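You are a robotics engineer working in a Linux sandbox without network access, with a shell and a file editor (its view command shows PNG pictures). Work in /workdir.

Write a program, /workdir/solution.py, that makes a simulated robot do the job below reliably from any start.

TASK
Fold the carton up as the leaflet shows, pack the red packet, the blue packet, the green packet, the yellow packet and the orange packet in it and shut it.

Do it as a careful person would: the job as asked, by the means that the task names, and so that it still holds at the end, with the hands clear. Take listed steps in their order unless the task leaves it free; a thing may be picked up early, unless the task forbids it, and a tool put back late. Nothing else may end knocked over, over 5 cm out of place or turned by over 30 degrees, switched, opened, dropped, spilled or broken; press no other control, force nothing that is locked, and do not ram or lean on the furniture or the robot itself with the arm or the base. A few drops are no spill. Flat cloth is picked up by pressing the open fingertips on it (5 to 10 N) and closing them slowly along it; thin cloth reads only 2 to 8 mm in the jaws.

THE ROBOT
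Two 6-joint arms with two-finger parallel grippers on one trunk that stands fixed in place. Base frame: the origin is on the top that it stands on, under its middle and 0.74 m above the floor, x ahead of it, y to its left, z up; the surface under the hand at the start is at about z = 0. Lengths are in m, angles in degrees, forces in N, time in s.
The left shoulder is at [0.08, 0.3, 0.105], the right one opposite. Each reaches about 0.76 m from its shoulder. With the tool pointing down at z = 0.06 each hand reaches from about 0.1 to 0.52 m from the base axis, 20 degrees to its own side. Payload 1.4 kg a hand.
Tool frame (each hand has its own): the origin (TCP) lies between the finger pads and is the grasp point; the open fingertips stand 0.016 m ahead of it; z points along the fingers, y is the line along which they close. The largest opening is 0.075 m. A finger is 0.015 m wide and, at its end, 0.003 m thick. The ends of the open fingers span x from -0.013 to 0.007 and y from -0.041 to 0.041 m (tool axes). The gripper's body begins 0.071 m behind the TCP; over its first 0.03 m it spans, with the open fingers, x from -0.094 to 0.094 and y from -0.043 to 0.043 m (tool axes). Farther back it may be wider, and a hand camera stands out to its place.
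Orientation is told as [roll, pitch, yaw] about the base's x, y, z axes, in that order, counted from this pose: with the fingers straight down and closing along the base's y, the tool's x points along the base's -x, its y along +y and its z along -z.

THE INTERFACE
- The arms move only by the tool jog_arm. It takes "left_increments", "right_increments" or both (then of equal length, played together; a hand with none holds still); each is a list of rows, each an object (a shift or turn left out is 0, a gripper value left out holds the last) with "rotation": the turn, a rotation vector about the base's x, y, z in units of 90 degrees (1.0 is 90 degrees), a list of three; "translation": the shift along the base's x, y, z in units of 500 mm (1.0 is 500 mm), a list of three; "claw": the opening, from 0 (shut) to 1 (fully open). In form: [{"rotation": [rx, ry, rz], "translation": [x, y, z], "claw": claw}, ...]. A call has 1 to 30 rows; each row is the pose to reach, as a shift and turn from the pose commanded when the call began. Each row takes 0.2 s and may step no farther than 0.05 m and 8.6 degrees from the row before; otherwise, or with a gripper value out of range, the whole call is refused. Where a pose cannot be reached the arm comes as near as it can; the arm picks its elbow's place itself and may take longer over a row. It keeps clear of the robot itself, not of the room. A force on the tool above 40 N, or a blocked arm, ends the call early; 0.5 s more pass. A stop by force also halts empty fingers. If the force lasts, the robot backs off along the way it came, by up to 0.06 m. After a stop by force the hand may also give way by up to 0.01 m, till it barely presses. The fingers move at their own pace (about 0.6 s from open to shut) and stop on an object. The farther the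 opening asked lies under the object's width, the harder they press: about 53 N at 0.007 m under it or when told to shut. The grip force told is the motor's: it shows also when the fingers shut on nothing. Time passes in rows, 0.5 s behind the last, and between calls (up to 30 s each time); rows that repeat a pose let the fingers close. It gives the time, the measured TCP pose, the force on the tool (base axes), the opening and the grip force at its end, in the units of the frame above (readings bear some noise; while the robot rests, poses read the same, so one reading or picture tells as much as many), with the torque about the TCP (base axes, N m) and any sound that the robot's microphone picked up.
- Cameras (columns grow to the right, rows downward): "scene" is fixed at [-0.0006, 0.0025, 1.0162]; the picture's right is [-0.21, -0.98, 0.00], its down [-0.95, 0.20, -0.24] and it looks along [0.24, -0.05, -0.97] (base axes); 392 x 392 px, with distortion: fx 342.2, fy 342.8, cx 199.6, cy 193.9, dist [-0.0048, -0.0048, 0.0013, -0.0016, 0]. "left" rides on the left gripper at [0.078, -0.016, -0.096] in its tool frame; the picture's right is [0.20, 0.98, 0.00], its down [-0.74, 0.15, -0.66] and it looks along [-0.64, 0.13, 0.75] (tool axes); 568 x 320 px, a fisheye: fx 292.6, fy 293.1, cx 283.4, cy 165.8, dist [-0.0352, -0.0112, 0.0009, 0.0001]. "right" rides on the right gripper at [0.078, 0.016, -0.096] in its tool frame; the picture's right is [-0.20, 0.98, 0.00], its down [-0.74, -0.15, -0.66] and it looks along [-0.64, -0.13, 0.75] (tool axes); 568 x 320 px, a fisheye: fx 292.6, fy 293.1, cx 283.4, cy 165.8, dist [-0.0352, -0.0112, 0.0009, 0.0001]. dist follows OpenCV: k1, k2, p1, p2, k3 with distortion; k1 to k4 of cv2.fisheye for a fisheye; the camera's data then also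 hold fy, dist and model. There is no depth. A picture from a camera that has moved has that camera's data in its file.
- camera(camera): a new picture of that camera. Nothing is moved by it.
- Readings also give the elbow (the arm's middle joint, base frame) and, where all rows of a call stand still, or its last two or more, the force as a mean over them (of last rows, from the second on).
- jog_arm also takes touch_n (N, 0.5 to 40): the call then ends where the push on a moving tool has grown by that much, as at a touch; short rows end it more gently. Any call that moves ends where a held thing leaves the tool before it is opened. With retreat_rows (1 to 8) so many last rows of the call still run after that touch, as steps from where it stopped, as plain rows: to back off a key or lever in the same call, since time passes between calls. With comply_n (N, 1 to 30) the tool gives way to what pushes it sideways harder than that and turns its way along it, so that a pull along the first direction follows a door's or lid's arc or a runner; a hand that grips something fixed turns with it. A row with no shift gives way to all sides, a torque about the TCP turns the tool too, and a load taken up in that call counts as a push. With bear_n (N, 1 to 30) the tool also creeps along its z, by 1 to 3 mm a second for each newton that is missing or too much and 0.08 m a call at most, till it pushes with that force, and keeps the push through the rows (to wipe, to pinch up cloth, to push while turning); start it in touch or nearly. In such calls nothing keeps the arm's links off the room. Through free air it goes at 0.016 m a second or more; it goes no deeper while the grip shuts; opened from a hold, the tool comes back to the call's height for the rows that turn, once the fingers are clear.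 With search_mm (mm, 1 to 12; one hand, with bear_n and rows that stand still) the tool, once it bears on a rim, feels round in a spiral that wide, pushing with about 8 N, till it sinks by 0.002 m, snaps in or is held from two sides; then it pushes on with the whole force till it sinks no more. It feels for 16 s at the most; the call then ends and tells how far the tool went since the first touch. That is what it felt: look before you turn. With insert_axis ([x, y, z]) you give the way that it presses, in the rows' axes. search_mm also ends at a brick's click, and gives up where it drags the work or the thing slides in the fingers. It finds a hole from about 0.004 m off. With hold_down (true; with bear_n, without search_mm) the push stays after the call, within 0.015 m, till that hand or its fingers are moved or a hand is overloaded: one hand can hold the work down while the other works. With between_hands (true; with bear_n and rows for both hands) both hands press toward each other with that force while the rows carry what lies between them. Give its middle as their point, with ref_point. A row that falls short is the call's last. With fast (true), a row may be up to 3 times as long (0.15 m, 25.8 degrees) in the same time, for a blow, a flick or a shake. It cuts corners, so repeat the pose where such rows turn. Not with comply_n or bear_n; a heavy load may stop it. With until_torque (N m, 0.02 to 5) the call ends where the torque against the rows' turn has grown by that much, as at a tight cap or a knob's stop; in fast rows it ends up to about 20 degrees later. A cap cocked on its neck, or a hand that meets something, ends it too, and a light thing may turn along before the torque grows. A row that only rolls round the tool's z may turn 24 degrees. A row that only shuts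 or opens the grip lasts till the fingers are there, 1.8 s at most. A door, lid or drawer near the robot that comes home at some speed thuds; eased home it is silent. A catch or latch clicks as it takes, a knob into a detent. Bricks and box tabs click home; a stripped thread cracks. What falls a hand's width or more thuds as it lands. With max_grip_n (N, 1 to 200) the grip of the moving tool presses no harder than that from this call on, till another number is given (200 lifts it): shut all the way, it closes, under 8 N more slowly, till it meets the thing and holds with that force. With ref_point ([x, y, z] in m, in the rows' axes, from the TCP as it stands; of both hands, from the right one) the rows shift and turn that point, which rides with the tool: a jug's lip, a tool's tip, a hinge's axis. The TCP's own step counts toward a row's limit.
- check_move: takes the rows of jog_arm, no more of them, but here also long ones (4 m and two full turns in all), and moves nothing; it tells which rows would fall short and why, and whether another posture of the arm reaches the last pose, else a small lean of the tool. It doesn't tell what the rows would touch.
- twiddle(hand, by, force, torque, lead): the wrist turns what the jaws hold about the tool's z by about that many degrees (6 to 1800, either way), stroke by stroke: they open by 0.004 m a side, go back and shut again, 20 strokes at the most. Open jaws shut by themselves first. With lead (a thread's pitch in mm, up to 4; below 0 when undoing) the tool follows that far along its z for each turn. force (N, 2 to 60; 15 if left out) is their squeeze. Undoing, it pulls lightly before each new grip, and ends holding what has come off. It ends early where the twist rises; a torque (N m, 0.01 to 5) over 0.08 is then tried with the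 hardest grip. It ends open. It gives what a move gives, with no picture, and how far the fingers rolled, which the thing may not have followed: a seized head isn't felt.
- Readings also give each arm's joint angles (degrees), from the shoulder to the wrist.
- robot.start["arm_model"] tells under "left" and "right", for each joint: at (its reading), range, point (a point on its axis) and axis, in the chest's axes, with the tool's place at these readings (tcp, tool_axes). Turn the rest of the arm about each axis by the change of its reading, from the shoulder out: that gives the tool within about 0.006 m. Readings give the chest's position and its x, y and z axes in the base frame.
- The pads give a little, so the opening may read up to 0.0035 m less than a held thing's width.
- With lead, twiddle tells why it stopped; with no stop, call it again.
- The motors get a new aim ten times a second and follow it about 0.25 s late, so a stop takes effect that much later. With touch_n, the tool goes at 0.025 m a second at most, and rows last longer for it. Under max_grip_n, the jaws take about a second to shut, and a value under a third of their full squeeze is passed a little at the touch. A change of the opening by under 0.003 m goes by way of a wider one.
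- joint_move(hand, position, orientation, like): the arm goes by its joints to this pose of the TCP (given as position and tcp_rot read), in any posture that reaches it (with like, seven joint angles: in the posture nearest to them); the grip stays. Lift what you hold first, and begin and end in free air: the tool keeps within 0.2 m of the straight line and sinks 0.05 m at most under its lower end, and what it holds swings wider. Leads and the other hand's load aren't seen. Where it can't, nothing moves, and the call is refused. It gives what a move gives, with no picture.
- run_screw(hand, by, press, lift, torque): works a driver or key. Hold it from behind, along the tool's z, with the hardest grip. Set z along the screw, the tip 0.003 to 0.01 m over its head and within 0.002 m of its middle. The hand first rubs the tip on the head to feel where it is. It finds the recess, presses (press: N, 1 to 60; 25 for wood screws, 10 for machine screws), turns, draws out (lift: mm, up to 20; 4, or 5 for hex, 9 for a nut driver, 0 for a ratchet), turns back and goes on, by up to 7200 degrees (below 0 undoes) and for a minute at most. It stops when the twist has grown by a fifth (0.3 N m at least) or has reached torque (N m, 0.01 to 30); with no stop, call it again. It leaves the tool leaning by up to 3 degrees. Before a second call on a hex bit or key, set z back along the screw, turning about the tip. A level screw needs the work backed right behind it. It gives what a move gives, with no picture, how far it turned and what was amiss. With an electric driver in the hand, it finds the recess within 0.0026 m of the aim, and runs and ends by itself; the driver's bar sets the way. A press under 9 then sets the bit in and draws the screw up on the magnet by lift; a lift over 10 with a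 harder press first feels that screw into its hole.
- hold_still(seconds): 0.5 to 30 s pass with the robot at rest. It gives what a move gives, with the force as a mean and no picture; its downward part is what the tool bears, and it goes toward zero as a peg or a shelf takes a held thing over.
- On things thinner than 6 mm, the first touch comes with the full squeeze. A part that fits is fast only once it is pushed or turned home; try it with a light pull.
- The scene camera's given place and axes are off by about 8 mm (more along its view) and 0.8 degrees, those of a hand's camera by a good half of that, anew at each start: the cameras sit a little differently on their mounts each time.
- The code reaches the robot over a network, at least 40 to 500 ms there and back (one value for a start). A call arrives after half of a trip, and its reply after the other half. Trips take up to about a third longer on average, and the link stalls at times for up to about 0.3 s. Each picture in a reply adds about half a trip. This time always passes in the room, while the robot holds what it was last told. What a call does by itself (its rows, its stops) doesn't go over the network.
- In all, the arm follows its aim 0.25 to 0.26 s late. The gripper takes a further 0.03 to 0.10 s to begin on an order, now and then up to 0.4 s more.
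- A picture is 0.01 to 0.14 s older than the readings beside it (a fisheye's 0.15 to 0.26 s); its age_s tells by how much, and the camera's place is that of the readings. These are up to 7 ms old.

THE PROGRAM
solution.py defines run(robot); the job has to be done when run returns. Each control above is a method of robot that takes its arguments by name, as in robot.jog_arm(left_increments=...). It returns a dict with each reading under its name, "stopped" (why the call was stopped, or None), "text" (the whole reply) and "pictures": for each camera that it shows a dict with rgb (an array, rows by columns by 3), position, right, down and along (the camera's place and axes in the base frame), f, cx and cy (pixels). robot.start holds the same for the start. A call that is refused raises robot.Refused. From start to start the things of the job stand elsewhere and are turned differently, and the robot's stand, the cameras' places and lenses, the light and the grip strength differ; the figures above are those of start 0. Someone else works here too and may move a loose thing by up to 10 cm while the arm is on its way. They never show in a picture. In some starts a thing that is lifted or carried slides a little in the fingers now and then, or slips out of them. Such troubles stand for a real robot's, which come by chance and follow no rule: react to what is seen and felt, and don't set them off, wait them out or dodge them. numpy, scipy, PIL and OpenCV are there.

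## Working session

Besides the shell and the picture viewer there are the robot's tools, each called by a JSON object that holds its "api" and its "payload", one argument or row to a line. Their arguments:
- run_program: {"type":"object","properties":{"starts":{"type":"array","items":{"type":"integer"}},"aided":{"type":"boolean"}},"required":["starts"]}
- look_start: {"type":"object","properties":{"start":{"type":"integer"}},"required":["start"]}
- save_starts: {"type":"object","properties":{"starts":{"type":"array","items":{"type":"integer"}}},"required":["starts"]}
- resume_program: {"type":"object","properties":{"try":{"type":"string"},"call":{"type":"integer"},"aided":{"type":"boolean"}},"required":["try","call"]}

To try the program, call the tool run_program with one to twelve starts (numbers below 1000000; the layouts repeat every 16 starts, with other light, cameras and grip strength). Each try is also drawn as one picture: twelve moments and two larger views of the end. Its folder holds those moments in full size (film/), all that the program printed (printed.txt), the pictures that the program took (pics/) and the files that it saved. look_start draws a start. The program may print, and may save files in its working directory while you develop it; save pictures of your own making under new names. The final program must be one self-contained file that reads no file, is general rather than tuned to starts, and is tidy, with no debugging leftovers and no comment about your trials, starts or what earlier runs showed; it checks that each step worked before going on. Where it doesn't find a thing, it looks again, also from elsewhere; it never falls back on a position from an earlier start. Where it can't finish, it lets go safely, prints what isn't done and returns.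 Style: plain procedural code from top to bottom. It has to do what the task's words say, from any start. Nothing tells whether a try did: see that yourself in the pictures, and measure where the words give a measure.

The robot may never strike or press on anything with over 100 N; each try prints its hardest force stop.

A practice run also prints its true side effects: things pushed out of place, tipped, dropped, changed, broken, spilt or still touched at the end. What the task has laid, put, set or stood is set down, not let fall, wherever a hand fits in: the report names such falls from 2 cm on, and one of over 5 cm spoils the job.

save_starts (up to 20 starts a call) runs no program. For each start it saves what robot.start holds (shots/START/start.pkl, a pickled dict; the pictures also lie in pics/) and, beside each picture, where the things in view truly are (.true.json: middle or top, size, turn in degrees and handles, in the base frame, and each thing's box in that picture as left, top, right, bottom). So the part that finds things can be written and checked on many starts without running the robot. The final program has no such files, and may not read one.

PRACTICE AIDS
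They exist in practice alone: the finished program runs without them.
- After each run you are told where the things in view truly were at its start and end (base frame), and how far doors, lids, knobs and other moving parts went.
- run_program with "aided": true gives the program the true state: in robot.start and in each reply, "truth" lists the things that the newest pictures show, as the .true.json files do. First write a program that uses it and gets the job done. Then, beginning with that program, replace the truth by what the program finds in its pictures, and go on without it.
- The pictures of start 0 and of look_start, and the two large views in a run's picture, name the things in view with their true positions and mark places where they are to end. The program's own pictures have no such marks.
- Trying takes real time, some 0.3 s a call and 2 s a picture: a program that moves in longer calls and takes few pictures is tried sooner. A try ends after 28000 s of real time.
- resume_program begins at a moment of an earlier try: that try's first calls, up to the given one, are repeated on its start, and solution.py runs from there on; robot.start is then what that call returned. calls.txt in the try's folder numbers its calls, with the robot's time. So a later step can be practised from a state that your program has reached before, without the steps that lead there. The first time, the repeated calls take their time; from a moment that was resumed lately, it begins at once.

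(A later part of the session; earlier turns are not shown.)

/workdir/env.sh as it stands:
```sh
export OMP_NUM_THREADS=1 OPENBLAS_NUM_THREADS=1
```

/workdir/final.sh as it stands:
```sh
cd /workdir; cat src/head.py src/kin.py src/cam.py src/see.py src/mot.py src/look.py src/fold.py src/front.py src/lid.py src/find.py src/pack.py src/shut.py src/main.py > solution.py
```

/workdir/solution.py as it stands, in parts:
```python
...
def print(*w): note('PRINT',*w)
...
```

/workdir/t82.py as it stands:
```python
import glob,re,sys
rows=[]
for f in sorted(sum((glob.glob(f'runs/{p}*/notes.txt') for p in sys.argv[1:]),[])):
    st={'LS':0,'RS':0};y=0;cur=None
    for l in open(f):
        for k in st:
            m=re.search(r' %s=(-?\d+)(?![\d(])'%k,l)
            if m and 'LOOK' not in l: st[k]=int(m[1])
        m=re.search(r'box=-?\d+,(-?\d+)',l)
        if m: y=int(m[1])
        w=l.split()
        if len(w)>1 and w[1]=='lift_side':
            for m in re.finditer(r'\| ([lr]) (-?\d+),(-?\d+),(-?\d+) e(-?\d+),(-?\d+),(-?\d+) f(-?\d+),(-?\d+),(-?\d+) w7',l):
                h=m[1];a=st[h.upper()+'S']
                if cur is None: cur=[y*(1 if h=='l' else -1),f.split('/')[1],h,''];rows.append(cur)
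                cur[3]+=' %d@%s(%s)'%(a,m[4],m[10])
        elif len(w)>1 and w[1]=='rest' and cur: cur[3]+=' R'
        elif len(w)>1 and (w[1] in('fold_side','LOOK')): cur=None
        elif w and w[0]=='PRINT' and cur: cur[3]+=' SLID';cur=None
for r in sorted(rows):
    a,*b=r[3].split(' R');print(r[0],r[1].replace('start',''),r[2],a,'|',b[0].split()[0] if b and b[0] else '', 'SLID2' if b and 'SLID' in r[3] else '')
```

```bash
cd /workdir && . ./env.sh && sh final.sh && grep -E 'PRINT|^ +!' runs/091*/notes.txt | grep -v -E 'click|folded, packed' | cut -c6-190 | head -40; python3 t82.py 091
```

```text
091_start3008/notes.txt:PRINT raising the right side wall: the finger slid off the edge
091_start3009/notes.txt:   ! 96 jog_arm stopped in row 27 (right hand): the held thing left the tool
091_start3009/notes.txt:   ! 131 jog_arm stopped in row 11 (left hand): the held thing left the tool
091_start3009/notes.txt:   ! 132 joint_move stopped (left hand): the held thing left the tool
091_start3010/notes.txt:   ! 103 jog_arm stopped in row 30 (right hand): the held thing left the tool
091_start3010/notes.txt:   ! 130 jog_arm stopped in row 4 (left hand): the held thing left the tool
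091_start3011/notes.txt:   ! 124 jog_arm stopped in row 4 (left hand): the held thing left the tool
091_start3011/notes.txt:   ! 127 jog_arm stopped in row 2 (left hand): the held thing left the tool
091_start3014/notes.txt:   ! 79 jog_arm stopped in row 24 (left hand): the held thing left the tool
091_start3014/notes.txt:   ! 126 jog_arm stopped in row 11 (left hand): the held thing left the tool
091_start3017/notes.txt:   ! 80 jog_arm stopped in row 6 (left hand): the held thing left the tool
091_start3017/notes.txt:   ! 127 jog_arm stopped in row 13 (left hand): the held thing left the tool
091_start3017/notes.txt:   ! 139 jog_arm stopped in row 7 (left hand): the held thing left the tool
091_start3020/notes.txt:   ! 113 jog_arm stopped in row 13 (left hand): the held thing left the tool
091_start3022/notes.txt:PRINT raising the left side wall: the finger slid off the edge
091_start3022/notes.txt:   ! 122 jog_arm stopped in row 11 (left hand): the held thing left the tool
091_start3022/notes.txt:PRINT packing the blue packet: it is not under the fingers
-34 091_3021 l  0@4(12) 25@16(0) | 11@18(0) 
-32 091_3010 l  0@4(13) 22@14(0) 24@15(0) 28@17(0) | 13@17(0) 
-32 091_3014 l  0@4(12) 24@15(0) 25@15(0) 27@15(0) 30@17(1) | 14@18(1) 
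-31 091_3023 l  0@4(13) 34@21(2) | 16@18(0) 
-27 091_3009 l  0@3(12) 28@15(0) 30@17(1) | 14@18(-1) 
-27 091_3017 r  0@4(12) 27@16(0) | 12@18(-1) 
-25 091_3015 l  0@3(11) 30@18(2) | 14@18(0) 
-25 091_3022 r  0@4(14) 28@17(1) | 11@19(0) 
-23 091_3011 r  0@4(13) 27@17(0) | 12@18(-1) 
-21 091_3008 l  0@4(11) 27@16(0) | 12@19(0) 
-21 091_3018 r  0@4(13) 28@17(1) | 12@19(0) 
-8 091_3020 l  0@3(11) 35@20(3) | 16@17(0) 
8 091_3020 r  0@6(13) 26@18(1) | 12@17(0) 
20 091_3008 r  6@3(12) 41@22(0) 43@23(0) 48@25(1) 51@26(2) 54@27(1) 56@27(2) 58@27(2) | 31@24(0) 
22 091_3008 r  0@4(13) 6@33(0) SLID |  
22 091_3018 l  0@4(12) 31@19(2) | 15@18(0) 
25 091_3022 l  3@4(13) 34@20(2) | 16@19(0) 
26 091_3011 l  0@3(10) 34@20(2) | 16@18(-1) 
26 091_3022 l  0@4(12) 3@32(0) SLID |  
27 091_3015 r  0@4(13) 36@22(2) | 16@17(1) 
28 091_3017 l  0@3(10) 34@19(1) | 16@17(1) 
29 091_3009 r  0@4(11) 29@18(0) | 13@19(0) 
31 091_3023 r  0@5(13) 31@20(2) | 14@16(0) 
32 091_3014 r  0@3(10) 36@22(2) | 17@17(0) 
34 091_3010 r  0@4(13) 32@20(1) | 15@20(0) 
34 091_3021 r  0@4(11) 31@20(1) | 15@17(-1) 
```

```bash
cd /workdir && . ./env.sh && sh final.sh && awk 'length>120' solution.py | wc -l && python3 - <<'E'
import ast,re
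s=open('solution.py').read();t=ast.parse(s)
names=[n.name for n in t.body if isinstance(n,(ast.FunctionDef,ast.ClassDef))]+[x.id for n in t.body if isinstance(n,ast.Assign) for tg in n.targets for x in ast.walk(tg) if isinstance(x,ast.Name)]+[a.asname or a.name for n in t.body if isinstance(n,(ast.Import,ast.ImportFrom)) for a in n.names]
print([n for n in names if len(re.findall(r'\b%s\b'%n,s))<2], len(s.split('\n')))
print([l for l in s.split('\n') if re.search(r'open\(|pickle|truth|start \d|trial',l)])
E
sed -n 1,110p solution.py; cp solution.py old/solution_092.py; cp -r src old/src_092; md5sum solution.py
```

```text
0
['run'] 1662
[]
"""Fold a flat carton into a box, pack five packets in it and shut its lid.

A model of the carton's panels is fitted to the hand cameras' pictures after each step. The fit tells where the carton
lies, how far each crease stands, and how the soft arms and their cameras differ from what they read.
"""
import itertools
import re

import numpy as np
import cv2
from scipy.ndimage import gaussian_filter1d, maximum_filter, maximum_filter1d
from scipy.spatial.transform import Rotation

HANDS = ('left', 'right')
SIDE = {'left': 1.0, 'right': -1.0}

# ---------------------------------------------------------------- kinematics
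DOWN = np.diag([-1.0, 1.0, -1.0])
FLANGE = np.array([[0.0, 0, 1], [0, 1, 0], [-1, 0, 0]])
WRIST_TO_TCP = np.array([0.044, 0.0, 0.1663])
UPPER, FORE, FORE_RISE, WRIST = 0.264, 0.245, 0.06, 0.074
Q_LOW = np.radians([-148, -88, -88, -88, -88, -118])
Q_HIGH = np.radians([148, 118, 85, 88, 88, 118])


def rx(a):
    c, s = np.cos(a), np.sin(a)
    return np.array([[1, 0, 0], [0, c, -s], [0, s, c]])


def ry(a):
    c, s = np.cos(a), np.sin(a)
    return np.array([[c, 0, s], [0, 1, 0], [-s, 0, c]])


def rz(a):
    c, s = np.cos(a), np.sin(a)
    return np.array([[c, -s, 0], [s, c, 0], [0, 0, 1]])


def turn(vector):
    return cv2.Rodrigues(np.asarray(vector, float))[0]


def turn_vector(R):
    return Rotation.from_matrix(R).as_rotvec()


def frame(R=np.eye(3), p=(0, 0, 0)):
    T = np.eye(4)
    T[:3, :3], T[:3, 3] = R, p
    return T


def inverse(T):
    return frame(T[:3, :3].T, -T[:3, :3].T @ T[:3, 3])


def apply(T, points):
    return np.asarray(points, float) @ T[:3, :3].T + T[:3, 3]


def chain(hand, q):
    """The tool's frame, and a point and the axis of each joint."""
    R = rz(q[0])
    p = np.array([0.06, 0.3 * SIDE[hand], 0.105])
    points, axes = [p], [R[:, 2]]
    for link, rotation, angle, axis in (((0.02, 0, 0), ry, q[1], 1), ((0, 0, UPPER), ry, q[2], 1),
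                                        ((FORE, 0, FORE_RISE), ry, q[3], 1), ((WRIST, 0, 0), rz, q[4], 2),
                                        ((0, 0, 0), rx, q[5], 0)):
        p = p + R @ link
        points.append(p)
        axes.append(R[:, axis])
        R = R @ rotation(angle)
    R = R @ FLANGE
    return frame(R, p + R @ WRIST_TO_TCP), np.array(points), np.array(axes)


def forward(hand, q):
    return chain(hand, q)[0]


def joints_for(hand, T):
    """The joint angles of a tool frame; the elbow's lies outside its range where it is too far."""
    R = T[:3, :3]
    w = T[:3, 3] - R @ WRIST_TO_TCP - (0.06, 0.3 * SIDE[hand], 0.105)
    swing = np.arctan2(w[1], w[0])
    M = rz(-swing) @ R @ FLANGE.T
    pitch = np.arctan2(-M[2, 0], M[0, 0])
    lean = np.arcsin(np.clip(M[1, 0], -1, 1))
    roll = np.arctan2(-M[1, 2], M[1, 1])
    x = np.hypot(w[0], w[1]) - 0.02 - WRIST * np.cos(pitch)
    z = w[2] + WRIST * np.sin(pitch)
    fore = np.hypot(FORE, FORE_RISE)
    bend = np.arccos(np.clip((x * x + z * z - UPPER ** 2 - fore ** 2) / (2 * UPPER * fore), -1, 1))
    shoulder = np.arctan2(x, z) - np.arctan2(fore * np.sin(bend), UPPER + fore * np.cos(bend))
    elbow = bend - np.arctan2(FORE, FORE_RISE) if bend > 0 else -np.pi
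    return np.array([swing, shoulder, elbow, pitch - shoulder - elbow, lean, roll])


def tool_read(reply, hand):
    R = Rotation.from_euler('xyz', reply[hand + '_tcp_rot'], degrees=True).as_matrix() @ DOWN
    return frame(R, reply[hand + '_position'])


# ---------------------------------------------------------------- cameras
def camera_frame(picture):
    R = np.array([picture['right'], picture['down'], picture['along']], float).T
    u, _, vt = np.linalg.svd(R)
    return frame(u @ vt, picture['position'])
f666b31e07b80a87070a917fc2689727  solution.py
```

{"api": "run_program", "payload": {
  "starts": [4000,4001,4002,4003,4004,4005,4006,4007,4008,4009,4010,4011]
}}

```text
start 4000: the program ran to its end; ended at 862 s after 353 calls; force stops 1, the hardest at 40 N; side effects: none; picture: runs/092_start4000/film.png
truly, at the start (base frame, m): carton middle [0.17, -0.045, 0.002], turned -119.0 degrees; red packet middle [0.272, 0.208, 0.019], turned 167.0 degrees; carton inside top [0.172, -0.046, 0.003], turned -119.0 degrees; blue packet middle [0.343, 0.248, 0.018], turned 167.0 degrees; green packet middle [0.297, 0.315, 0.019], turned 167.0 degrees; yellow packet middle [0.265, -0.42, 0.018], turned 93.0 degrees; orange packet middle [0.343, -0.375, 0.018], turned 93.0 degrees; left order board middle [0.314, 0.255, 0.005], turned 77.0 degrees; carton lid flap middle [0.391, -0.169, 0.002], turned to 0.0 degrees (shut 90.0, open 0.0); right order board middle [0.304, -0.398, 0.005], turned 3.0 degrees; carton right lid wing middle [0.271, -0.226, 0.002], turned to 0.0 degrees (shut 90.0, open 0.0); carton lid middle [0.322, -0.13, 0.002], turned to -0.0 degrees (shut 90.0, open 0.0); carton back wall middle [0.248, -0.089, 0.002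], turned to -0.0 degrees (shut 90.0, open 0.0); carton left lid wing middle [0.377, -0.036, 0.002], turned to 0.0 degrees (shut 90.0, open 0.0); orange t-shirt middle [0.411, 0.579, 0.035], its own corners (two of the hem, then the upper outer ends) [[0.383, 0.545, 0.006], [0.394, 0.603, 0.005], [0.379, 0.665, 0.005], [0.448, 0.531, 0.005]], the middle of its top edge [0.427, 0.635, 0.026], 20% lying open; blue washing tub middle [0.4, 0.58, 0.035], turned -90.0 degrees
truly, at the end (base frame, m): left order board middle [0.314, 0.255, 0.005], turned 77.0 degrees; right order board middle [0.304, -0.398, 0.005], turned 3.0 degrees; carton wall top middle [0.263, 0.09, 0.047], turned to 82.6 degrees (shut 90.0, open 0.0); carton front wall middle [0.263, 0.094, 0.024], turned to 89.4 degrees (shut 90.0, open 0.0); carton inner wall middle [0.264, 0.086, 0.025], turned to 96.4 degrees (shut 90.0, open 0.0); carton back wall middle [0.279, -0.04, 0.024], turned to 87.4 degrees (shut 90.0, open 0.0); carton lid middle [0.271, 0.02, 0.043], turned to 95.7 degrees (shut 90.0, open 0.0); carton left side middle [0.366, 0.038, 0.024], turned to 90.4 degrees (shut 90.0, open 0.0); carton right side middle [0.175, 0.016, 0.024], turned to 89.8 degrees (shut 90.0, open 0.0); carton right lid wing middle [0.181, 0.011, 0.026], turned to 92.5 degrees (shut 90.0, open 0.0); orange t-shirt middle [0.411, 0.579, 0.035], its own corners (two of the hem, then the upper outer ends) [[0.383, 0.545, 0.006], [0.394, 0.603, 0.005], [0.379, 0.665, 0.005], [0.448, 0.531, 0.005]], the middle of its top edge [0.427, 0.635, 0.026], 20% lying open; blue washing tub middle [0.4, 0.58, 0.035], turned -90.0 degrees; dish cloth middle [0.116, 0.594, 0.0], its own corners [[-0.011, 0.724, 0.001],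 [-0.016, 0.475, 0.001], [0.237, 0.468, 0.001], [0.241, 0.717, 0.001]], 100% lying open; carton leaflet middle [0.607, 0.024, 0.133], turned -92.0 degrees
truly, parts that move: carton lid flap turns from 90 (shut) to 0 (open) degrees: 0 at the start, -19.6 to 112.7 on the way, 83.9 at the end; carton right lid wing turns from 90 (shut) to 0 (open) degrees: 0 at the start, 0 to 157.8 on the way, 92.5 at the end; carton lid turns from 90 (shut) to 0 (open) degrees: -0 at the start, -0.7 to 95.7 on the way, 95.7 at the end; carton back wall turns from 90 (shut) to 0 (open) degrees: -0 at the start, -1 to 90.6 on the way, 87.4 at the end; carton left lid wing turns from 90 (shut) to 0 (open) degrees: 0 at the start, 0 to 157.7 on the way, 93.3 at the end; carton left side turns from 90 (shut) to 0 (open) degrees: 0 at the start, 0 to 147.1 on the way, 90.4 at the end; carton left front ear turns from 90 (shut) to 0 (open) degrees: -0 at the start, -29.5 to 154.9 on the way, 89.6 at the end; carton left back ear turns from 90 (shut) to 0 (open) degrees: 0 at the start, -29.4 to 154 on the way, 89.4 at the end
raising the left side wall: stopped in row 10 (right hand): the force on the tool passed its limit at 40 N (the readings are from after the stop); the commanded pose is now the measured one
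The carton is folded, packed and shut.

start 4001: the program ran to its end; ended at 847 s after 339 calls; force stops 1, the hardest at 40 N; side effects: none; picture: runs/092_start4001/film.png
truly, at the start (base frame, m): carton middle [0.185, -0.067, 0.002], turned -95.0 degrees; red packet middle [0.277, 0.331, 0.019], turned 22.0 degrees; carton inside top [0.187, -0.067, 0.003], turned -95.0 degrees; blue packet middle [0.242, 0.258, 0.018], turned 22.0 degrees; green packet middle [0.318, 0.229, 0.019], turned 22.0 degrees; yellow packet middle [0.325, -0.398, 0.018], turned 168.0 degrees; orange packet middle [0.302, -0.312, 0.018], turned 168.0 degrees; right order board middle [0.314, -0.355, 0.005], turned 78.0 degrees; carton right lid wing middle [0.351, -0.19, 0.002], turned to 0.0 degrees (shut 90.0, open 0.0); left order board middle [0.27, 0.269, 0.005], turned -68.0 degrees; carton right back ear middle [0.263, -0.193, 0.002], turned to 0.0 degrees (shut 90.0, open 0.0); carton lid flap middle [0.437, -0.089, 0.002], turned to 0.0 degrees (shut 90.0, open 0.0); carton lid middle [0.358, -0.082, 0.002], turned to -0.0 degrees (shut 90.0, open 0.0); carton right side middle [0.175, -0.185, 0.002], turned to 0.0 degrees (shut 90.0, open 0.0); carton leaflet middle [0.573, 0.071, 0.133], turned -97.0 degrees; carton back wall middle [0.274, -0.074, 0.002], turned to -0.0 degrees (shut 90.0, open 0.0)
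truly, at the end (base frame, m): carton middle [0.269, 0.022, 0.002], turned -175.0 degrees; left order board middle [0.27, 0.269, 0.005], turned -68.0 degrees; right order board middle [0.314, -0.355, 0.005], turned 78.0 degrees; carton wall top middle [0.263, 0.085, 0.047], turned to 83.2 degrees (shut 90.0, open 0.0); carton front wall middle [0.262, 0.088, 0.024], turned to 89.4 degrees (shut 90.0, open 0.0); carton inner wall middle [0.263, 0.081, 0.025], turned to 95.9 degrees (shut 90.0, open 0.0); carton back wall middle [0.275, -0.045, 0.024], turned to 87.4 degrees (shut 90.0, open 0.0); carton lid middle [0.269, 0.015, 0.043], turned to 95.7 degrees (shut 90.0, open 0.0); carton left side middle [0.365, 0.031, 0.024], turned to 90.3 degrees (shut 90.0, open 0.0); carton right side middle [0.172, 0.013, 0.024], turned to 89.7 degrees (shut 90.0, open 0.0); carton right lid wing middle [0.178, 0.008, 0.026], turned to 92.6 degrees (shut 90.0, open 0.0); orange t-shirt middle [0.411, 0.579, 0.035], its own corners (two of the hem, then the upper outer ends) [[0.383, 0.545, 0.006], [0.394, 0.603, 0.005], [0.379, 0.665, 0.005], [0.448, 0.531, 0.005]], the middle of its top edge [0.427, 0.635, 0.026], 20% lying open; blue washing tub middle [0.4, 0.58, 0.035], turned -90.0 degrees; carton leaflet middle [0.573, 0.071, 0.133], turned -97.0 degrees
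truly, parts that move: carton right lid wing turns from 90 (shut) to 0 (open) degrees: 0 at the start, 0 to 157.8 on the way, 92.6 at the end; carton right back ear turns from 90 (shut) to 0 (open) degrees: 0 at the start, -33.9 to 151.8 on the way, 89.5 at the end; carton lid flap turns from 90 (shut) to 0 (open) degrees: 0 at the start, -19.8 to 112.7 on the way, 83.9 at the end; carton lid turns from 90 (shut) to 0 (open) degrees: -0 at the start, -1.1 to 95.7 on the way, 95.7 at the end; carton right side turns from 90 (shut) to 0 (open) degrees: 0 at the start, 0 to 148.2 on the way, 89.7 at the end; carton back wall turns from 90 (shut) to 0 (open) degrees: -0 at the start, -0.9 to 90.6 on the way, 87.4 at the end; carton left side turns from 90 (shut) to 0 (open) degrees: 0 at the start, 0 to 148.8 on the way, 90.3 at the end; carton left back ear turns from 90 (shut) to 0 (open) degrees: 0 at the start, -36.8 to 151.4 on the way, 89.4 at the end
raising the right side wall: stopped in row 10 (left hand): the force on the tool passed its limit at 40 N (the readings are from after the stop); the commanded pose is now the measured one
The carton is folded, packed and shut.

start 4002: the program ran to its end; ended at 917 s after 356 calls; force stops 0; side effects: none; picture: runs/092_start4002/film.png
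truly, at the start (base frame, m): carton middle [0.186, -0.055, 0.002], turned -77.0 degrees; red packet middle [0.377, 0.264, 0.019], turned -55.0 degrees; carton inside top [0.188, -0.055, 0.003], turned -77.0 degrees; blue packet middle [0.298, 0.282, 0.018], turned -55.0 degrees; green packet middle [0.287, 0.201, 0.019], turned -55.0 degrees; yellow packet middle [0.268, -0.389, 0.018], turned 110.0 degrees; orange packet middle [0.33, -0.324, 0.018], turned 110.0 degrees; left order board middle [0.315, 0.257, 0.005], turned -145.0 degrees; right order board middle [0.299, -0.357, 0.005], turned 20.0 degrees; carton right lid wing middle [0.382, -0.122, 0.002], turned to 0.0 degrees (shut 90.0, open 0.0); carton right back ear middle [0.299, -0.152, 0.002], turned to 0.0 degrees (shut 90.0, open 0.0); carton left lid wing middle [0.334, 0.09, 0.002], turned to 0.0 degrees (shut 90.0, open 0.0); carton right side middle [0.212, -0.171, 0.002], turned to 0.0 degrees (shut 90.0, open 0.0); carton leaflet middle [0.577, -0.096, 0.133], turned -92.0 degrees; carton left back ear middle [0.246, 0.08, 0.002], turned to 0.0 degrees (shut 90.0, open 0.0); orange t-shirt middle [0.411, 0.579, 0.035], its own corners (two of the hem, then the upper outer ends) [[0.383, 0.545, 0.006], [0.394, 0.603, 0.005], [0.379, 0.665, 0.005], [0.448, 0.531, 0.005]], the middle of its top edge [0.427, 0.635, 0.026], 20% lying open
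truly, at the end (base frame, m): left order board middle [0.315, 0.257, 0.005], turned -145.0 degrees; right order board middle [0.299, -0.357, 0.005], turned 20.0 degrees; carton wall top middle [0.255, 0.077, 0.047], turned to 80.4 degrees (shut 90.0, open 0.0); carton front wall middle [0.255, 0.08, 0.024], turned to 89.4 degrees (shut 90.0, open 0.0); carton inner wall middle [0.256, 0.073, 0.026], turned to 98.6 degrees (shut 90.0, open 0.0); carton back wall middle [0.272, -0.053, 0.024], turned to 87.4 degrees (shut 90.0, open 0.0); carton lid middle [0.264, 0.007, 0.043], turned to 95.6 degrees (shut 90.0, open 0.0); carton left side middle [0.359, 0.027, 0.024], turned to 90.5 degrees (shut 90.0, open 0.0); carton right lid wing middle [0.174, -0.003, 0.026], turned to 92.1 degrees (shut 90.0, open 0.0); carton right side middle [0.168, 0.002, 0.024], turned to 89.8 degrees (shut 90.0, open 0.0); orange t-shirt middle [0.411, 0.579, 0.035], its own corners (two of the hem, then the upper outer ends) [[0.383, 0.545, 0.006], [0.394, 0.603, 0.005], [0.379, 0.665, 0.005], [0.448, 0.531, 0.005]], the middle of its top edge [0.427, 0.635, 0.026], 20% lying open; blue washing tub middle [0.4, 0.58, 0.035], turned -90.0 degrees; dish cloth middle [0.116, 0.594, 0.0], its own corners [[-0.011, 0.724, 0.001], [-0.016, 0.475, 0.001], [0.237, 0.468, 0.001], [0.241, 0.717, 0.001]], 100% lying open; carton leaflet middle [0.577, -0.096, 0.133], turned -92.0 degrees; grey post middle [0.395, 0.44, -0.162], turned 90.0 degrees; white basket divider middle [0.337, 0.47, -0.181], turned -90.0 degrees
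truly, parts that move: carton right lid wing turns from 90 (shut) to 0 (open) degrees: 0 at the start, 0 to 156.3 on the way, 92.1 at the end; carton right back ear turns from 90 (shut) to 0 (open) degrees: 0 at the start, -31.7 to 152 on the way, 89.7 at the end; carton left lid wing turns from 90 (shut) to 0 (open) degrees: 0 at the start, 0 to 159.5 on the way, 94.5 at the end; carton right side turns from 90 (shut) to 0 (open) degrees: 0 at the start, 0 to 147.6 on the way, 89.8 at the end; carton left back ear turns from 90 (shut) to 0 (open) degrees: 0 at the start, -28.8 to 151.7 on the way, 90.1 at the end; carton left side turns from 90 (shut) to 0 (open) degrees: 0 at the start, 0 to 147 on the way, 90.5 at the end; carton left front ear turns from 90 (shut) to 0 (open) degrees: -0 at the start, -28.9 to 151.1 on the way, 89.6 at the end; carton back wall turns from 90 (shut) to 0 (open) degrees: -0 at the start, -0.9 to 90.6 on the way, 87.4 at the end
raising the right side wall: the finger slid off the edge
The carton is folded, packed and shut.

start 4003: the program ran to its end; ended at 879 s after 376 calls; force stops 1, the hardest at 40 N; side effects: none; picture: runs/092_start4003/film.png
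truly, at the start (base frame, m): carton middle [0.185, 0.024, 0.002], turned -78.0 degrees; red packet middle [0.404, 0.298, 0.019], turned -106.0 degrees; carton inside top [0.186, 0.024, 0.003], turned -78.0 degrees; blue packet middle [0.368, 0.371, 0.018], turned -106.0 degrees; green packet middle [0.298, 0.329, 0.019], turned -106.0 degrees; yellow packet middle [0.288, -0.279, 0.018], turned -33.0 degrees; orange packet middle [0.277, -0.368, 0.018], turned -33.0 degrees; left order board middle [0.36, 0.342, 0.005], turned 164.0 degrees; right order board middle [0.282, -0.324, 0.005], turned -123.0 degrees; carton left lid wing middle [0.334, 0.167, 0.002], turned to 0.0 degrees (shut 90.0, open 0.0); carton left back ear middle [0.247, 0.159, 0.002], turned to 0.0 degrees (shut 90.0, open 0.0); carton lid flap middle [0.432, 0.076, 0.002], turned to 0.0 degrees (shut 90.0, open 0.0); carton lid middle [0.354, 0.06, 0.002], turned to -0.0 degrees (shut 90.0, open 0.0); carton right back ear middle [0.296, -0.074, 0.002], turned to 0.0 degrees (shut 90.0, open 0.0); carton right lid wing middle [0.379, -0.046, 0.002], turned to 0.0 degrees (shut 90.0, open 0.0); carton right side middle [0.209, -0.093, 0.002], turned to 0.0 degrees (shut 90.0, open 0.0)
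truly, at the end (base frame, m): right order board middle [0.282, -0.324, 0.005], turned -123.0 degrees; left order board middle [0.36, 0.342, 0.005], turned 164.0 degrees; carton wall top middle [0.269, 0.081, 0.047], turned to 81.3 degrees (shut 90.0, open 0.0); carton front wall middle [0.269, 0.084, 0.024], turned to 89.4 degrees (shut 90.0, open 0.0); carton inner wall middle [0.27, 0.077, 0.025], turned to 97.7 degrees (shut 90.0, open 0.0); carton back wall middle [0.282, -0.05, 0.024], turned to 87.4 degrees (shut 90.0, open 0.0); carton lid middle [0.276, 0.011, 0.044], turned to 95.0 degrees (shut 90.0, open 0.0); carton left side middle [0.372, 0.027, 0.024], turned to 90.2 degrees (shut 90.0, open 0.0); carton right side middle [0.179, 0.008, 0.024], turned to 89.6 degrees (shut 90.0, open 0.0); carton right lid wing middle [0.185, 0.004, 0.027], turned to 92.5 degrees (shut 90.0, open 0.0); orange t-shirt middle [0.411, 0.679, 0.035], its own corners (two of the hem, then the upper outer ends) [[0.383, 0.645, 0.006], [0.394, 0.703, 0.005], [0.379, 0.765, 0.005], [0.448, 0.631, 0.005]], the middle of its top edge [0.427, 0.735, 0.026], 20% lying open; carton leaflet middle [0.635, -0.063, 0.133], turned -95.0 degrees; blue washing tub middle [0.4, 0.68, 0.035], turned -90.0 degrees
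truly, parts that move: carton left lid wing turns from 90 (shut) to 0 (open) degrees: 0 at the start, 0 to 157.7 on the way, 93.3 at the end; carton left back ear turns from 90 (shut) to 0 (open) degrees: 0 at the start, -40.5 to 151.9 on the way, 89.4 at the end; carton lid flap turns from 90 (shut) to 0 (open) degrees: 0 at the start, -19.8 to 113.5 on the way, 84.7 at the end; carton lid turns from 90 (shut) to 0 (open) degrees: -0 at the start, -1 to 95 on the way, 95 at the end; carton right back ear turns from 90 (shut) to 0 (open) degrees: 0 at the start, -34 to 154 on the way, 89.6 at the end; carton right lid wing turns from 90 (shut) to 0 (open) degrees: 0 at the start, 0 to 156.7 on the way, 92.5 at the end; carton right side turns from 90 (shut) to 0 (open) degrees: 0 at the start, 0 to 148.2 on the way, 89.6 at the end; carton left side turns from 90 (shut) to 0 (open) degrees: 0 at the start, 0 to 149.7 on the way, 90.2 at the end
raising the left side wall: the finger slid off the edge
raising the right side wall: stopped in row 10 (left hand): the force on the tool passed its limit at 40 N (the readings are from after the stop); the commanded pose is now the measured one
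The carton is folded, packed and shut.

start 4004: the program ran to its end; ended at 904 s after 343 calls; force stops 0; side effects: none; picture: runs/092_start4004/film.png
truly, at the start (base frame, m): carton middle [0.143, -0.053, 0.002], turned -91.0 degrees; red packet middle [0.266, 0.289, 0.019], turned 107.0 degrees; carton inside top [0.145, -0.053, 0.003], turned -91.0 degrees; blue packet middle [0.336, 0.247, 0.018], turned 107.0 degrees; green packet middle [0.371, 0.321, 0.019], turned 107.0 degrees; yellow packet middle [0.381, -0.293, 0.018], turned -82.0 degrees; orange packet middle [0.308, -0.344, 0.018], turned -82.0 degrees; right order board middle [0.345, -0.319, 0.005], turned -172.0 degrees; left order board middle [0.327, 0.276, 0.005], turned 17.0 degrees; carton right lid wing middle [0.316, -0.166, 0.002], turned to 0.0 degrees (shut 90.0, open 0.0); carton right back ear middle [0.229, -0.174, 0.002], turned to 0.0 degrees (shut 90.0, open 0.0); carton lid flap middle [0.396, -0.059, 0.002], turned to 0.0 degrees (shut 90.0, open 0.0); carton lid middle [0.316, -0.057, 0.002], turned to -0.0 degrees (shut 90.0, open 0.0); carton left lid wing middle [0.322, 0.051, 0.002], turned to 0.0 degrees (shut 90.0, open 0.0); orange t-shirt middle [0.411, 0.579, 0.035], its own corners (two of the hem, then the upper outer ends) [[0.383, 0.545, 0.006], [0.394, 0.603, 0.005], [0.379, 0.665, 0.005], [0.448, 0.531, 0.005]], the middle of its top edge [0.427, 0.635, 0.026], 20% lying open; carton left back ear middle [0.234, 0.064, 0.002], turned to 0.0 degrees (shut 90.0, open 0.0)
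truly, at the end (base frame, m): left order board middle [0.327, 0.276, 0.005], turned 17.0 degrees; right order board middle [0.345, -0.319, 0.005], turned -172.0 degrees; carton wall top middle [0.263, 0.081, 0.047], turned to 82.3 degrees (shut 90.0, open 0.0); carton front wall middle [0.262, 0.084, 0.024], turned to 89.4 degrees (shut 90.0, open 0.0); carton inner wall middle [0.263, 0.077, 0.025], turned to 96.7 degrees (shut 90.0, open 0.0); carton back wall middle [0.277, -0.049, 0.024], turned to 87.4 degrees (shut 90.0, open 0.0); carton lid middle [0.271, 0.011, 0.043], turned to 95.6 degrees (shut 90.0, open 0.0); carton left side middle [0.366, 0.029, 0.024], turned to 90.3 degrees (shut 90.0, open 0.0); carton right side middle [0.174, 0.007, 0.024], turned to 89.7 degrees (shut 90.0, open 0.0); carton right lid wing middle [0.18, 0.003, 0.026], turned to 92.6 degrees (shut 90.0, open 0.0); orange t-shirt middle [0.411, 0.579, 0.035], its own corners (two of the hem, then the upper outer ends) [[0.383, 0.545, 0.006], [0.394, 0.603, 0.005], [0.379, 0.665, 0.005], [0.448, 0.531, 0.005]], the middle of its top edge [0.427, 0.635, 0.026], 20% lying open; blue washing tub middle [0.4, 0.58, 0.035], turned -90.0 degrees; dish cloth middle [0.116, 0.594, 0.0], its own corners [[-0.011, 0.724, 0.001], [-0.016, 0.475, 0.001], [0.237, 0.468, 0.001], [0.241, 0.717, 0.001]], 100% lying open
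truly, parts that move: carton right lid wing turns from 90 (shut) to 0 (open) degrees: 0 at the start, 0 to 156.7 on the way, 92.6 at the end; carton right back ear turns from 90 (shut) to 0 (open) degrees: 0 at the start, -29.5 to 153 on the way, 89.6 at the end; carton lid flap turns from 90 (shut) to 0 (open) degrees: 0 at the start, -18.5 to 110.1 on the way, 83.9 at the end; carton lid turns from 90 (shut) to 0 (open) degrees: -0 at the start, -0.8 to 95.6 on the way, 95.6 at the end; carton left lid wing turns from 90 (shut) to 0 (open) degrees: 0 at the start, 0 to 159.2 on the way, 94.3 at the end; carton left back ear turns from 90 (shut) to 0 (open) degrees: 0 at the start, -35.1 to 152.4 on the way, 89.4 at the end; carton left side turns from 90 (shut) to 0 (open) degrees: 0 at the start, 0 to 148.5 on the way, 90.3 at the end; carton left front ear turns from 90 (shut) to 0 (open) degrees: -0 at the start, -35.2 to 151.9 on the way, 89.6 at the end
The carton is folded, packed and shut.

start 4005: the program ran to its end; ended at 836 s after 355 calls; force stops 0; side effects: none; picture: runs/092_start4005/film.png
truly, at the start (base frame, m): carton middle [0.155, -0.106, 0.002], turned -102.0 degrees; red packet middle [0.398, 0.291, 0.019], turned -25.0 degrees; carton inside top [0.157, -0.106, 0.003], turned -102.0 degrees; blue packet middle [0.321, 0.266, 0.018], turned -25.0 degrees; green packet middle [0.352, 0.191, 0.019], turned -25.0 degrees; yellow packet middle [0.243, -0.435, 0.018], turned 124.0 degrees; orange packet middle [0.287, -0.357, 0.018], turned 124.0 degrees; left order board middle [0.348, 0.254, 0.005], turned -115.0 degrees; carton right lid wing middle [0.305, -0.248, 0.002], turned to 0.0 degrees (shut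 90.0, open 0.0); carton lid flap middle [0.403, -0.158, 0.002], turned to 0.0 degrees (shut 90.0, open 0.0); carton lid middle [0.325, -0.141, 0.002], turned to -0.0 degrees (shut 90.0, open 0.0); right order board middle [0.265, -0.396, 0.005], turned 34.0 degrees; carton right back ear middle [0.218, -0.241, 0.002], turned to 0.0 degrees (shut 90.0, open 0.0); carton back wall middle [0.243, -0.124, 0.002], turned to -0.0 degrees (shut 90.0, open 0.0); carton left lid wing middle [0.35, -0.036, 0.002], turned to 0.0 degrees (shut 90.0, open 0.0); orange t-shirt middle [0.411, 0.579, 0.035], its own corners (two of the hem, then the upper outer ends) [[0.383, 0.545, 0.006], [0.394, 0.603, 0.005], [0.379, 0.665, 0.005], [0.448, 0.531, 0.005]], the middle of its top edge [0.427, 0.635, 0.026], 20% lying open
truly, at the end (base frame, m): carton middle [0.264, 0.022, 0.002], turned -172.0 degrees; left order board middle [0.348, 0.254, 0.005], turned -115.0 degrees; right order board middle [0.265, -0.396, 0.005], turned 34.0 degrees; carton wall top middle [0.255, 0.085, 0.047], turned to 80.6 degrees (shut 90.0, open 0.0); carton front wall middle [0.255, 0.088, 0.024], turned to 89.4 degrees (shut 90.0, open 0.0); carton inner wall middle [0.256, 0.081, 0.026], turned to 98.4 degrees (shut 90.0, open 0.0); carton back wall middle [0.273, -0.045, 0.024], turned to 87.4 degrees (shut 90.0, open 0.0); carton lid middle [0.265, 0.015, 0.044], turned to 95.3 degrees (shut 90.0, open 0.0); carton left side middle [0.359, 0.035, 0.024], turned to 90.2 degrees (shut 90.0, open 0.0); carton right side middle [0.168, 0.009, 0.024], turned to 89.7 degrees (shut 90.0, open 0.0); carton right lid wing middle [0.174, 0.004, 0.027], turned to 93.5 degrees (shut 90.0, open 0.0);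 orange t-shirt middle [0.411, 0.579, 0.035], its own corners (two of the hem, then the upper outer ends) [[0.383, 0.545, 0.006], [0.394, 0.603, 0.005], [0.379, 0.665, 0.005], [0.448, 0.531, 0.005]], the middle of its top edge [0.427, 0.635, 0.026], 20% lying open; blue washing tub middle [0.4, 0.58, 0.035], turned -90.0 degrees; dish cloth middle [0.116, 0.594, 0.0], its own corners [[-0.011, 0.724, 0.001], [-0.016, 0.475, 0.001], [0.237, 0.468, 0.001], [0.241, 0.717, 0.001]], 100% lying open; carton leaflet middle [0.622, 0.081, 0.133], turned -87.0 degrees
truly, parts that move: carton right lid wing turns from 90 (shut) to 0 (open) degrees: 0 at the start, 0 to 158.2 on the way, 93.5 at the end; carton lid flap turns from 90 (shut) to 0 (open) degrees: 0 at the start, -19.3 to 120 on the way, 84.3 at the end; carton lid turns from 90 (shut) to 0 (open) degrees: -0 at the start, -0.9 to 95.3 on the way, 95.3 at the end; carton right back ear turns from 90 (shut) to 0 (open) degrees: 0 at the start, -32.8 to 152.7 on the way, 89.4 at the end; carton back wall turns from 90 (shut) to 0 (open) degrees: -0 at the start, -0.9 to 90.6 on the way, 87.4 at the end; carton left lid wing turns from 90 (shut) to 0 (open) degrees: 0 at the start, 0 to 158.5 on the way, 93.8 at the end; carton left side turns from 90 (shut) to 0 (open) degrees: 0 at the start, 0 to 147.2 on the way, 90.2 at the end; carton left back ear turns from 90 (shut) to 0 (open) degrees: 0 at the start, -29.9 to 153.5 on the way, 89.5 at the end
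The carton is folded, packed and shut.

start 4006: the program ran to its end; ended at 828 s after 353 calls; force stops 0; side effects: none; picture: runs/092_start4006/film.png
truly, at the start (base frame, m): carton middle [0.171, -0.059, 0.002], turned -94.0 degrees; red packet middle [0.337, 0.302, 0.019], turned -28.0 degrees; carton inside top [0.173, -0.06, 0.003], turned -94.0 degrees; blue packet middle [0.259, 0.282, 0.018], turned -28.0 degrees; green packet middle [0.285, 0.205, 0.019], turned -28.0 degrees; yellow packet middle [0.287, -0.288, 0.018], turned 12.0 degrees; orange packet middle [0.343, -0.358, 0.018], turned 12.0 degrees; right order board middle [0.315, -0.323, 0.005], turned -78.0 degrees; left order board middle [0.285, 0.268, 0.005], turned -118.0 degrees; carton right lid wing middle [0.338, -0.181, 0.002], turned to 0.0 degrees (shut 90.0, open 0.0); carton right back ear middle [0.25, -0.185, 0.002], turned to 0.0 degrees (shut 90.0, open 0.0); carton lid flap middle [0.423, -0.079, 0.002], turned to 0.0 degrees (shut 90.0, open 0.0); carton lid middle [0.344, -0.073, 0.002], turned to -0.0 degrees (shut 90.0, open 0.0); carton left lid wing middle [0.355, 0.036, 0.002], turned to 0.0 degrees (shut 90.0, open 0.0); carton right side middle [0.162, -0.178, 0.002], turned to 0.0 degrees (shut 90.0, open 0.0); carton back wall middle [0.26, -0.066, 0.002], turned to -0.0 degrees (shut 90.0, open 0.0)
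truly, at the end (base frame, m): left order board middle [0.285, 0.268, 0.005], turned -118.0 degrees; right order board middle [0.315, -0.324, 0.005], turned -78.0 degrees; carton wall top middle [0.262, 0.086, 0.047], turned to 82.9 degrees (shut 90.0, open 0.0); carton front wall middle [0.261, 0.09, 0.024], turned to 89.4 degrees (shut 90.0, open 0.0); carton inner wall middle [0.262, 0.083, 0.025], turned to 96.1 degrees (shut 90.0, open 0.0); carton back wall middle [0.275, -0.044, 0.024], turned to 87.4 degrees (shut 90.0, open 0.0); carton lid middle [0.269, 0.016, 0.043], turned to 95.5 degrees (shut 90.0, open 0.0); carton left side middle [0.364, 0.033, 0.024], turned to 90.3 degrees (shut 90.0, open 0.0); carton right side middle [0.172, 0.013, 0.024], turned to 89.7 degrees (shut 90.0, open 0.0); carton right lid wing middle [0.178, 0.009, 0.026], turned to 92.7 degrees (shut 90.0, open 0.0); orange t-shirt middle [0.411, 0.579, 0.035], its own corners (two of the hem, then the upper outer ends) [[0.383, 0.545, 0.006], [0.394, 0.603, 0.005], [0.379, 0.665, 0.005], [0.448, 0.531, 0.005]], the middle of its top edge [0.427, 0.635, 0.026], 20% lying open; blue washing tub middle [0.4, 0.58, 0.035], turned -90.0 degrees; dish cloth middle [0.116, 0.594, 0.0], its own corners [[-0.011, 0.724, 0.001], [-0.016, 0.475, 0.001], [0.237, 0.468, 0.001], [0.241, 0.717, 0.001]], 100% lying open; carton leaflet middle [0.595, 0.057, 0.133], turned -104.0 degrees
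truly, parts that move: carton right lid wing turns from 90 (shut) to 0 (open) degrees: 0 at the start, 0 to 157.2 on the way, 92.7 at the end; carton right back ear turns from 90 (shut) to 0 (open) degrees: 0 at the start, -35.3 to 153.3 on the way, 89.6 at the end; carton lid flap turns from 90 (shut) to 0 (open) degrees: 0 at the start, -17.7 to 111 on the way, 84.1 at the end; carton lid turns from 90 (shut) to 0 (open) degrees: -0 at the start, -0.7 to 95.5 on the way, 95.5 at the end; carton left lid wing turns from 90 (shut) to 0 (open) degrees: 0 at the start, 0 to 159 on the way, 94 at the end; carton right side turns from 90 (shut) to 0 (open) degrees: 0 at the start, 0 to 148.5 on the way, 89.7 at the end; carton back wall turns from 90 (shut) to 0 (open) degrees: -0 at the start, -0.8 to 90.6 on the way, 87.4 at the end; carton left side turns from 90 (shut) to 0 (open) degrees: 0 at the start, 0 to 147.5 on the way, 90.3 at the end
raising the right side wall: the finger slid off the edge
The carton is folded, packed and shut.

start 4007: the program ran to its end; ended at 1028 s after 363 calls; force stops 0; side effects: none; picture: runs/092_start4007/film.png
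truly, at the start (base frame, m): carton middle [0.213, -0.088, 0.002], turned -56.0 degrees; red packet middle [0.311, 0.195, 0.019], turned -168.0 degrees; carton inside top [0.214, -0.087, 0.003], turned -56.0 degrees; blue packet middle [0.358, 0.261, 0.018], turned -168.0 degrees; green packet middle [0.288, 0.303, 0.019], turned -168.0 degrees; yellow packet middle [0.37, -0.449, 0.018], turned -115.0 degrees; orange packet middle [0.281, -0.452, 0.018], turned -115.0 degrees; left order board middle [0.329, 0.255, 0.005], turned 102.0 degrees; right order board middle [0.326, -0.451, 0.005], turned 155.0 degrees; carton left lid wing middle [0.299, 0.1, 0.002], turned to 0.0 degrees (shut 90.0, open 0.0); carton lid flap middle [0.423, 0.053, 0.002], turned to 0.0 degrees (shut 90.0, open 0.0); carton right front ear middle [0.203, -0.238, 0.002], turned to -0.0 degrees (shut 90.0, open 0.0); orange t-shirt middle [0.411, 0.579, 0.035], its own corners (two of the hem, then the upper outer ends) [[0.383, 0.545, 0.006], [0.394, 0.603, 0.005], [0.379, 0.665, 0.005], [0.448, 0.531, 0.005]], the middle of its top edge [0.427, 0.635, 0.026], 20% lying open; blue washing tub middle [0.4, 0.58, 0.035], turned -90.0 degrees; carton lid middle [0.357, 0.008, 0.002], turned to -0.0 degrees (shut 90.0, open 0.0); carton left back ear middle [0.22, 0.06, 0.002], turned to 0.0 degrees (shut 90.0, open 0.0)
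truly, at the end (base frame, m): carton inside top [0.269, 0.019, 0.003], turned -174.0 degrees; left order board middle [0.329, 0.255, 0.005], turned 102.0 degrees; carton wall top middle [0.262, 0.084, 0.047], turned to 82.9 degrees (shut 90.0, open 0.0); right order board middle [0.326, -0.451, 0.005], turned 155.0 degrees; carton front wall middle [0.262, 0.087, 0.024], turned to 89.4 degrees (shut 90.0, open 0.0); carton inner wall middle [0.262, 0.08, 0.025], turned to 96.1 degrees (shut 90.0, open 0.0); carton back wall middle [0.277, -0.046, 0.024], turned to 87.4 degrees (shut 90.0, open 0.0); carton lid middle [0.27, 0.014, 0.043], turned to 95.7 degrees (shut 90.0, open 0.0); carton left side middle [0.365, 0.032, 0.024], turned to 90.1 degrees (shut 90.0, open 0.0); carton right side middle [0.173, 0.01, 0.024], turned to 89.8 degrees (shut 90.0, open 0.0); carton right lid wing middle [0.179, 0.005, 0.026], turned to 91.8 degrees (shut 90.0, open 0.0); orange t-shirt middle [0.411, 0.579, 0.035], its own corners (two of the hem, then the upper outer ends) [[0.383, 0.545, 0.006], [0.394, 0.603, 0.005], [0.379, 0.665, 0.005], [0.448, 0.531, 0.005]], the middle of its top edge [0.427, 0.635, 0.026], 20% lying open; blue washing tub middle [0.4, 0.58, 0.035], turned -90.0 degrees; dish cloth middle [0.116, 0.594, 0.0], its own corners [[-0.011, 0.724, 0.001], [-0.016, 0.475, 0.001], [0.237, 0.468, 0.001], [0.241, 0.717, 0.001]], 100% lying open; carton leaflet middle [0.63, -0.1, 0.133], turned -94.0 degrees
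truly, parts that move: carton left lid wing turns from 90 (shut) to 0 (open) degrees: 0 at the start, 0 to 157.8 on the way, 93.5 at the end; carton lid flap turns from 90 (shut) to 0 (open) degrees: 0 at the start, -15.9 to 111.3 on the way, 83.9 at the end; carton right front ear turns from 90 (shut) to 0 (open) degrees: -0 at the start, -38.5 to 153.4 on the way, 89.6 at the end; carton lid turns from 90 (shut) to 0 (open) degrees: -0 at the start, -1.3 to 95.7 on the way, 95.7 at the end; carton left back ear turns from 90 (shut) to 0 (open) degrees: 0 at the start, -30.5 to 152.3 on the way, 89.4 at the end; carton left side turns from 90 (shut) to 0 (open) degrees: 0 at the start, 0 to 147.3 on the way, 90.1 at the end; carton right side turns from 90 (shut) to 0 (open) degrees: 0 at the start, 0 to 149.3 on the way, 89.8 at the end; carton back wall turns from 90 (shut) to 0 (open) degrees: -0 at the start, -1 to 90.6 on the way, 87.4 at the end
raising the right side wall: the finger slid off the edge
The carton is folded, packed and shut.

start 4008: the program ran to its end; ended at 804 s after 346 calls; force stops 0; side effects: none; picture: runs/092_start4008/film.png
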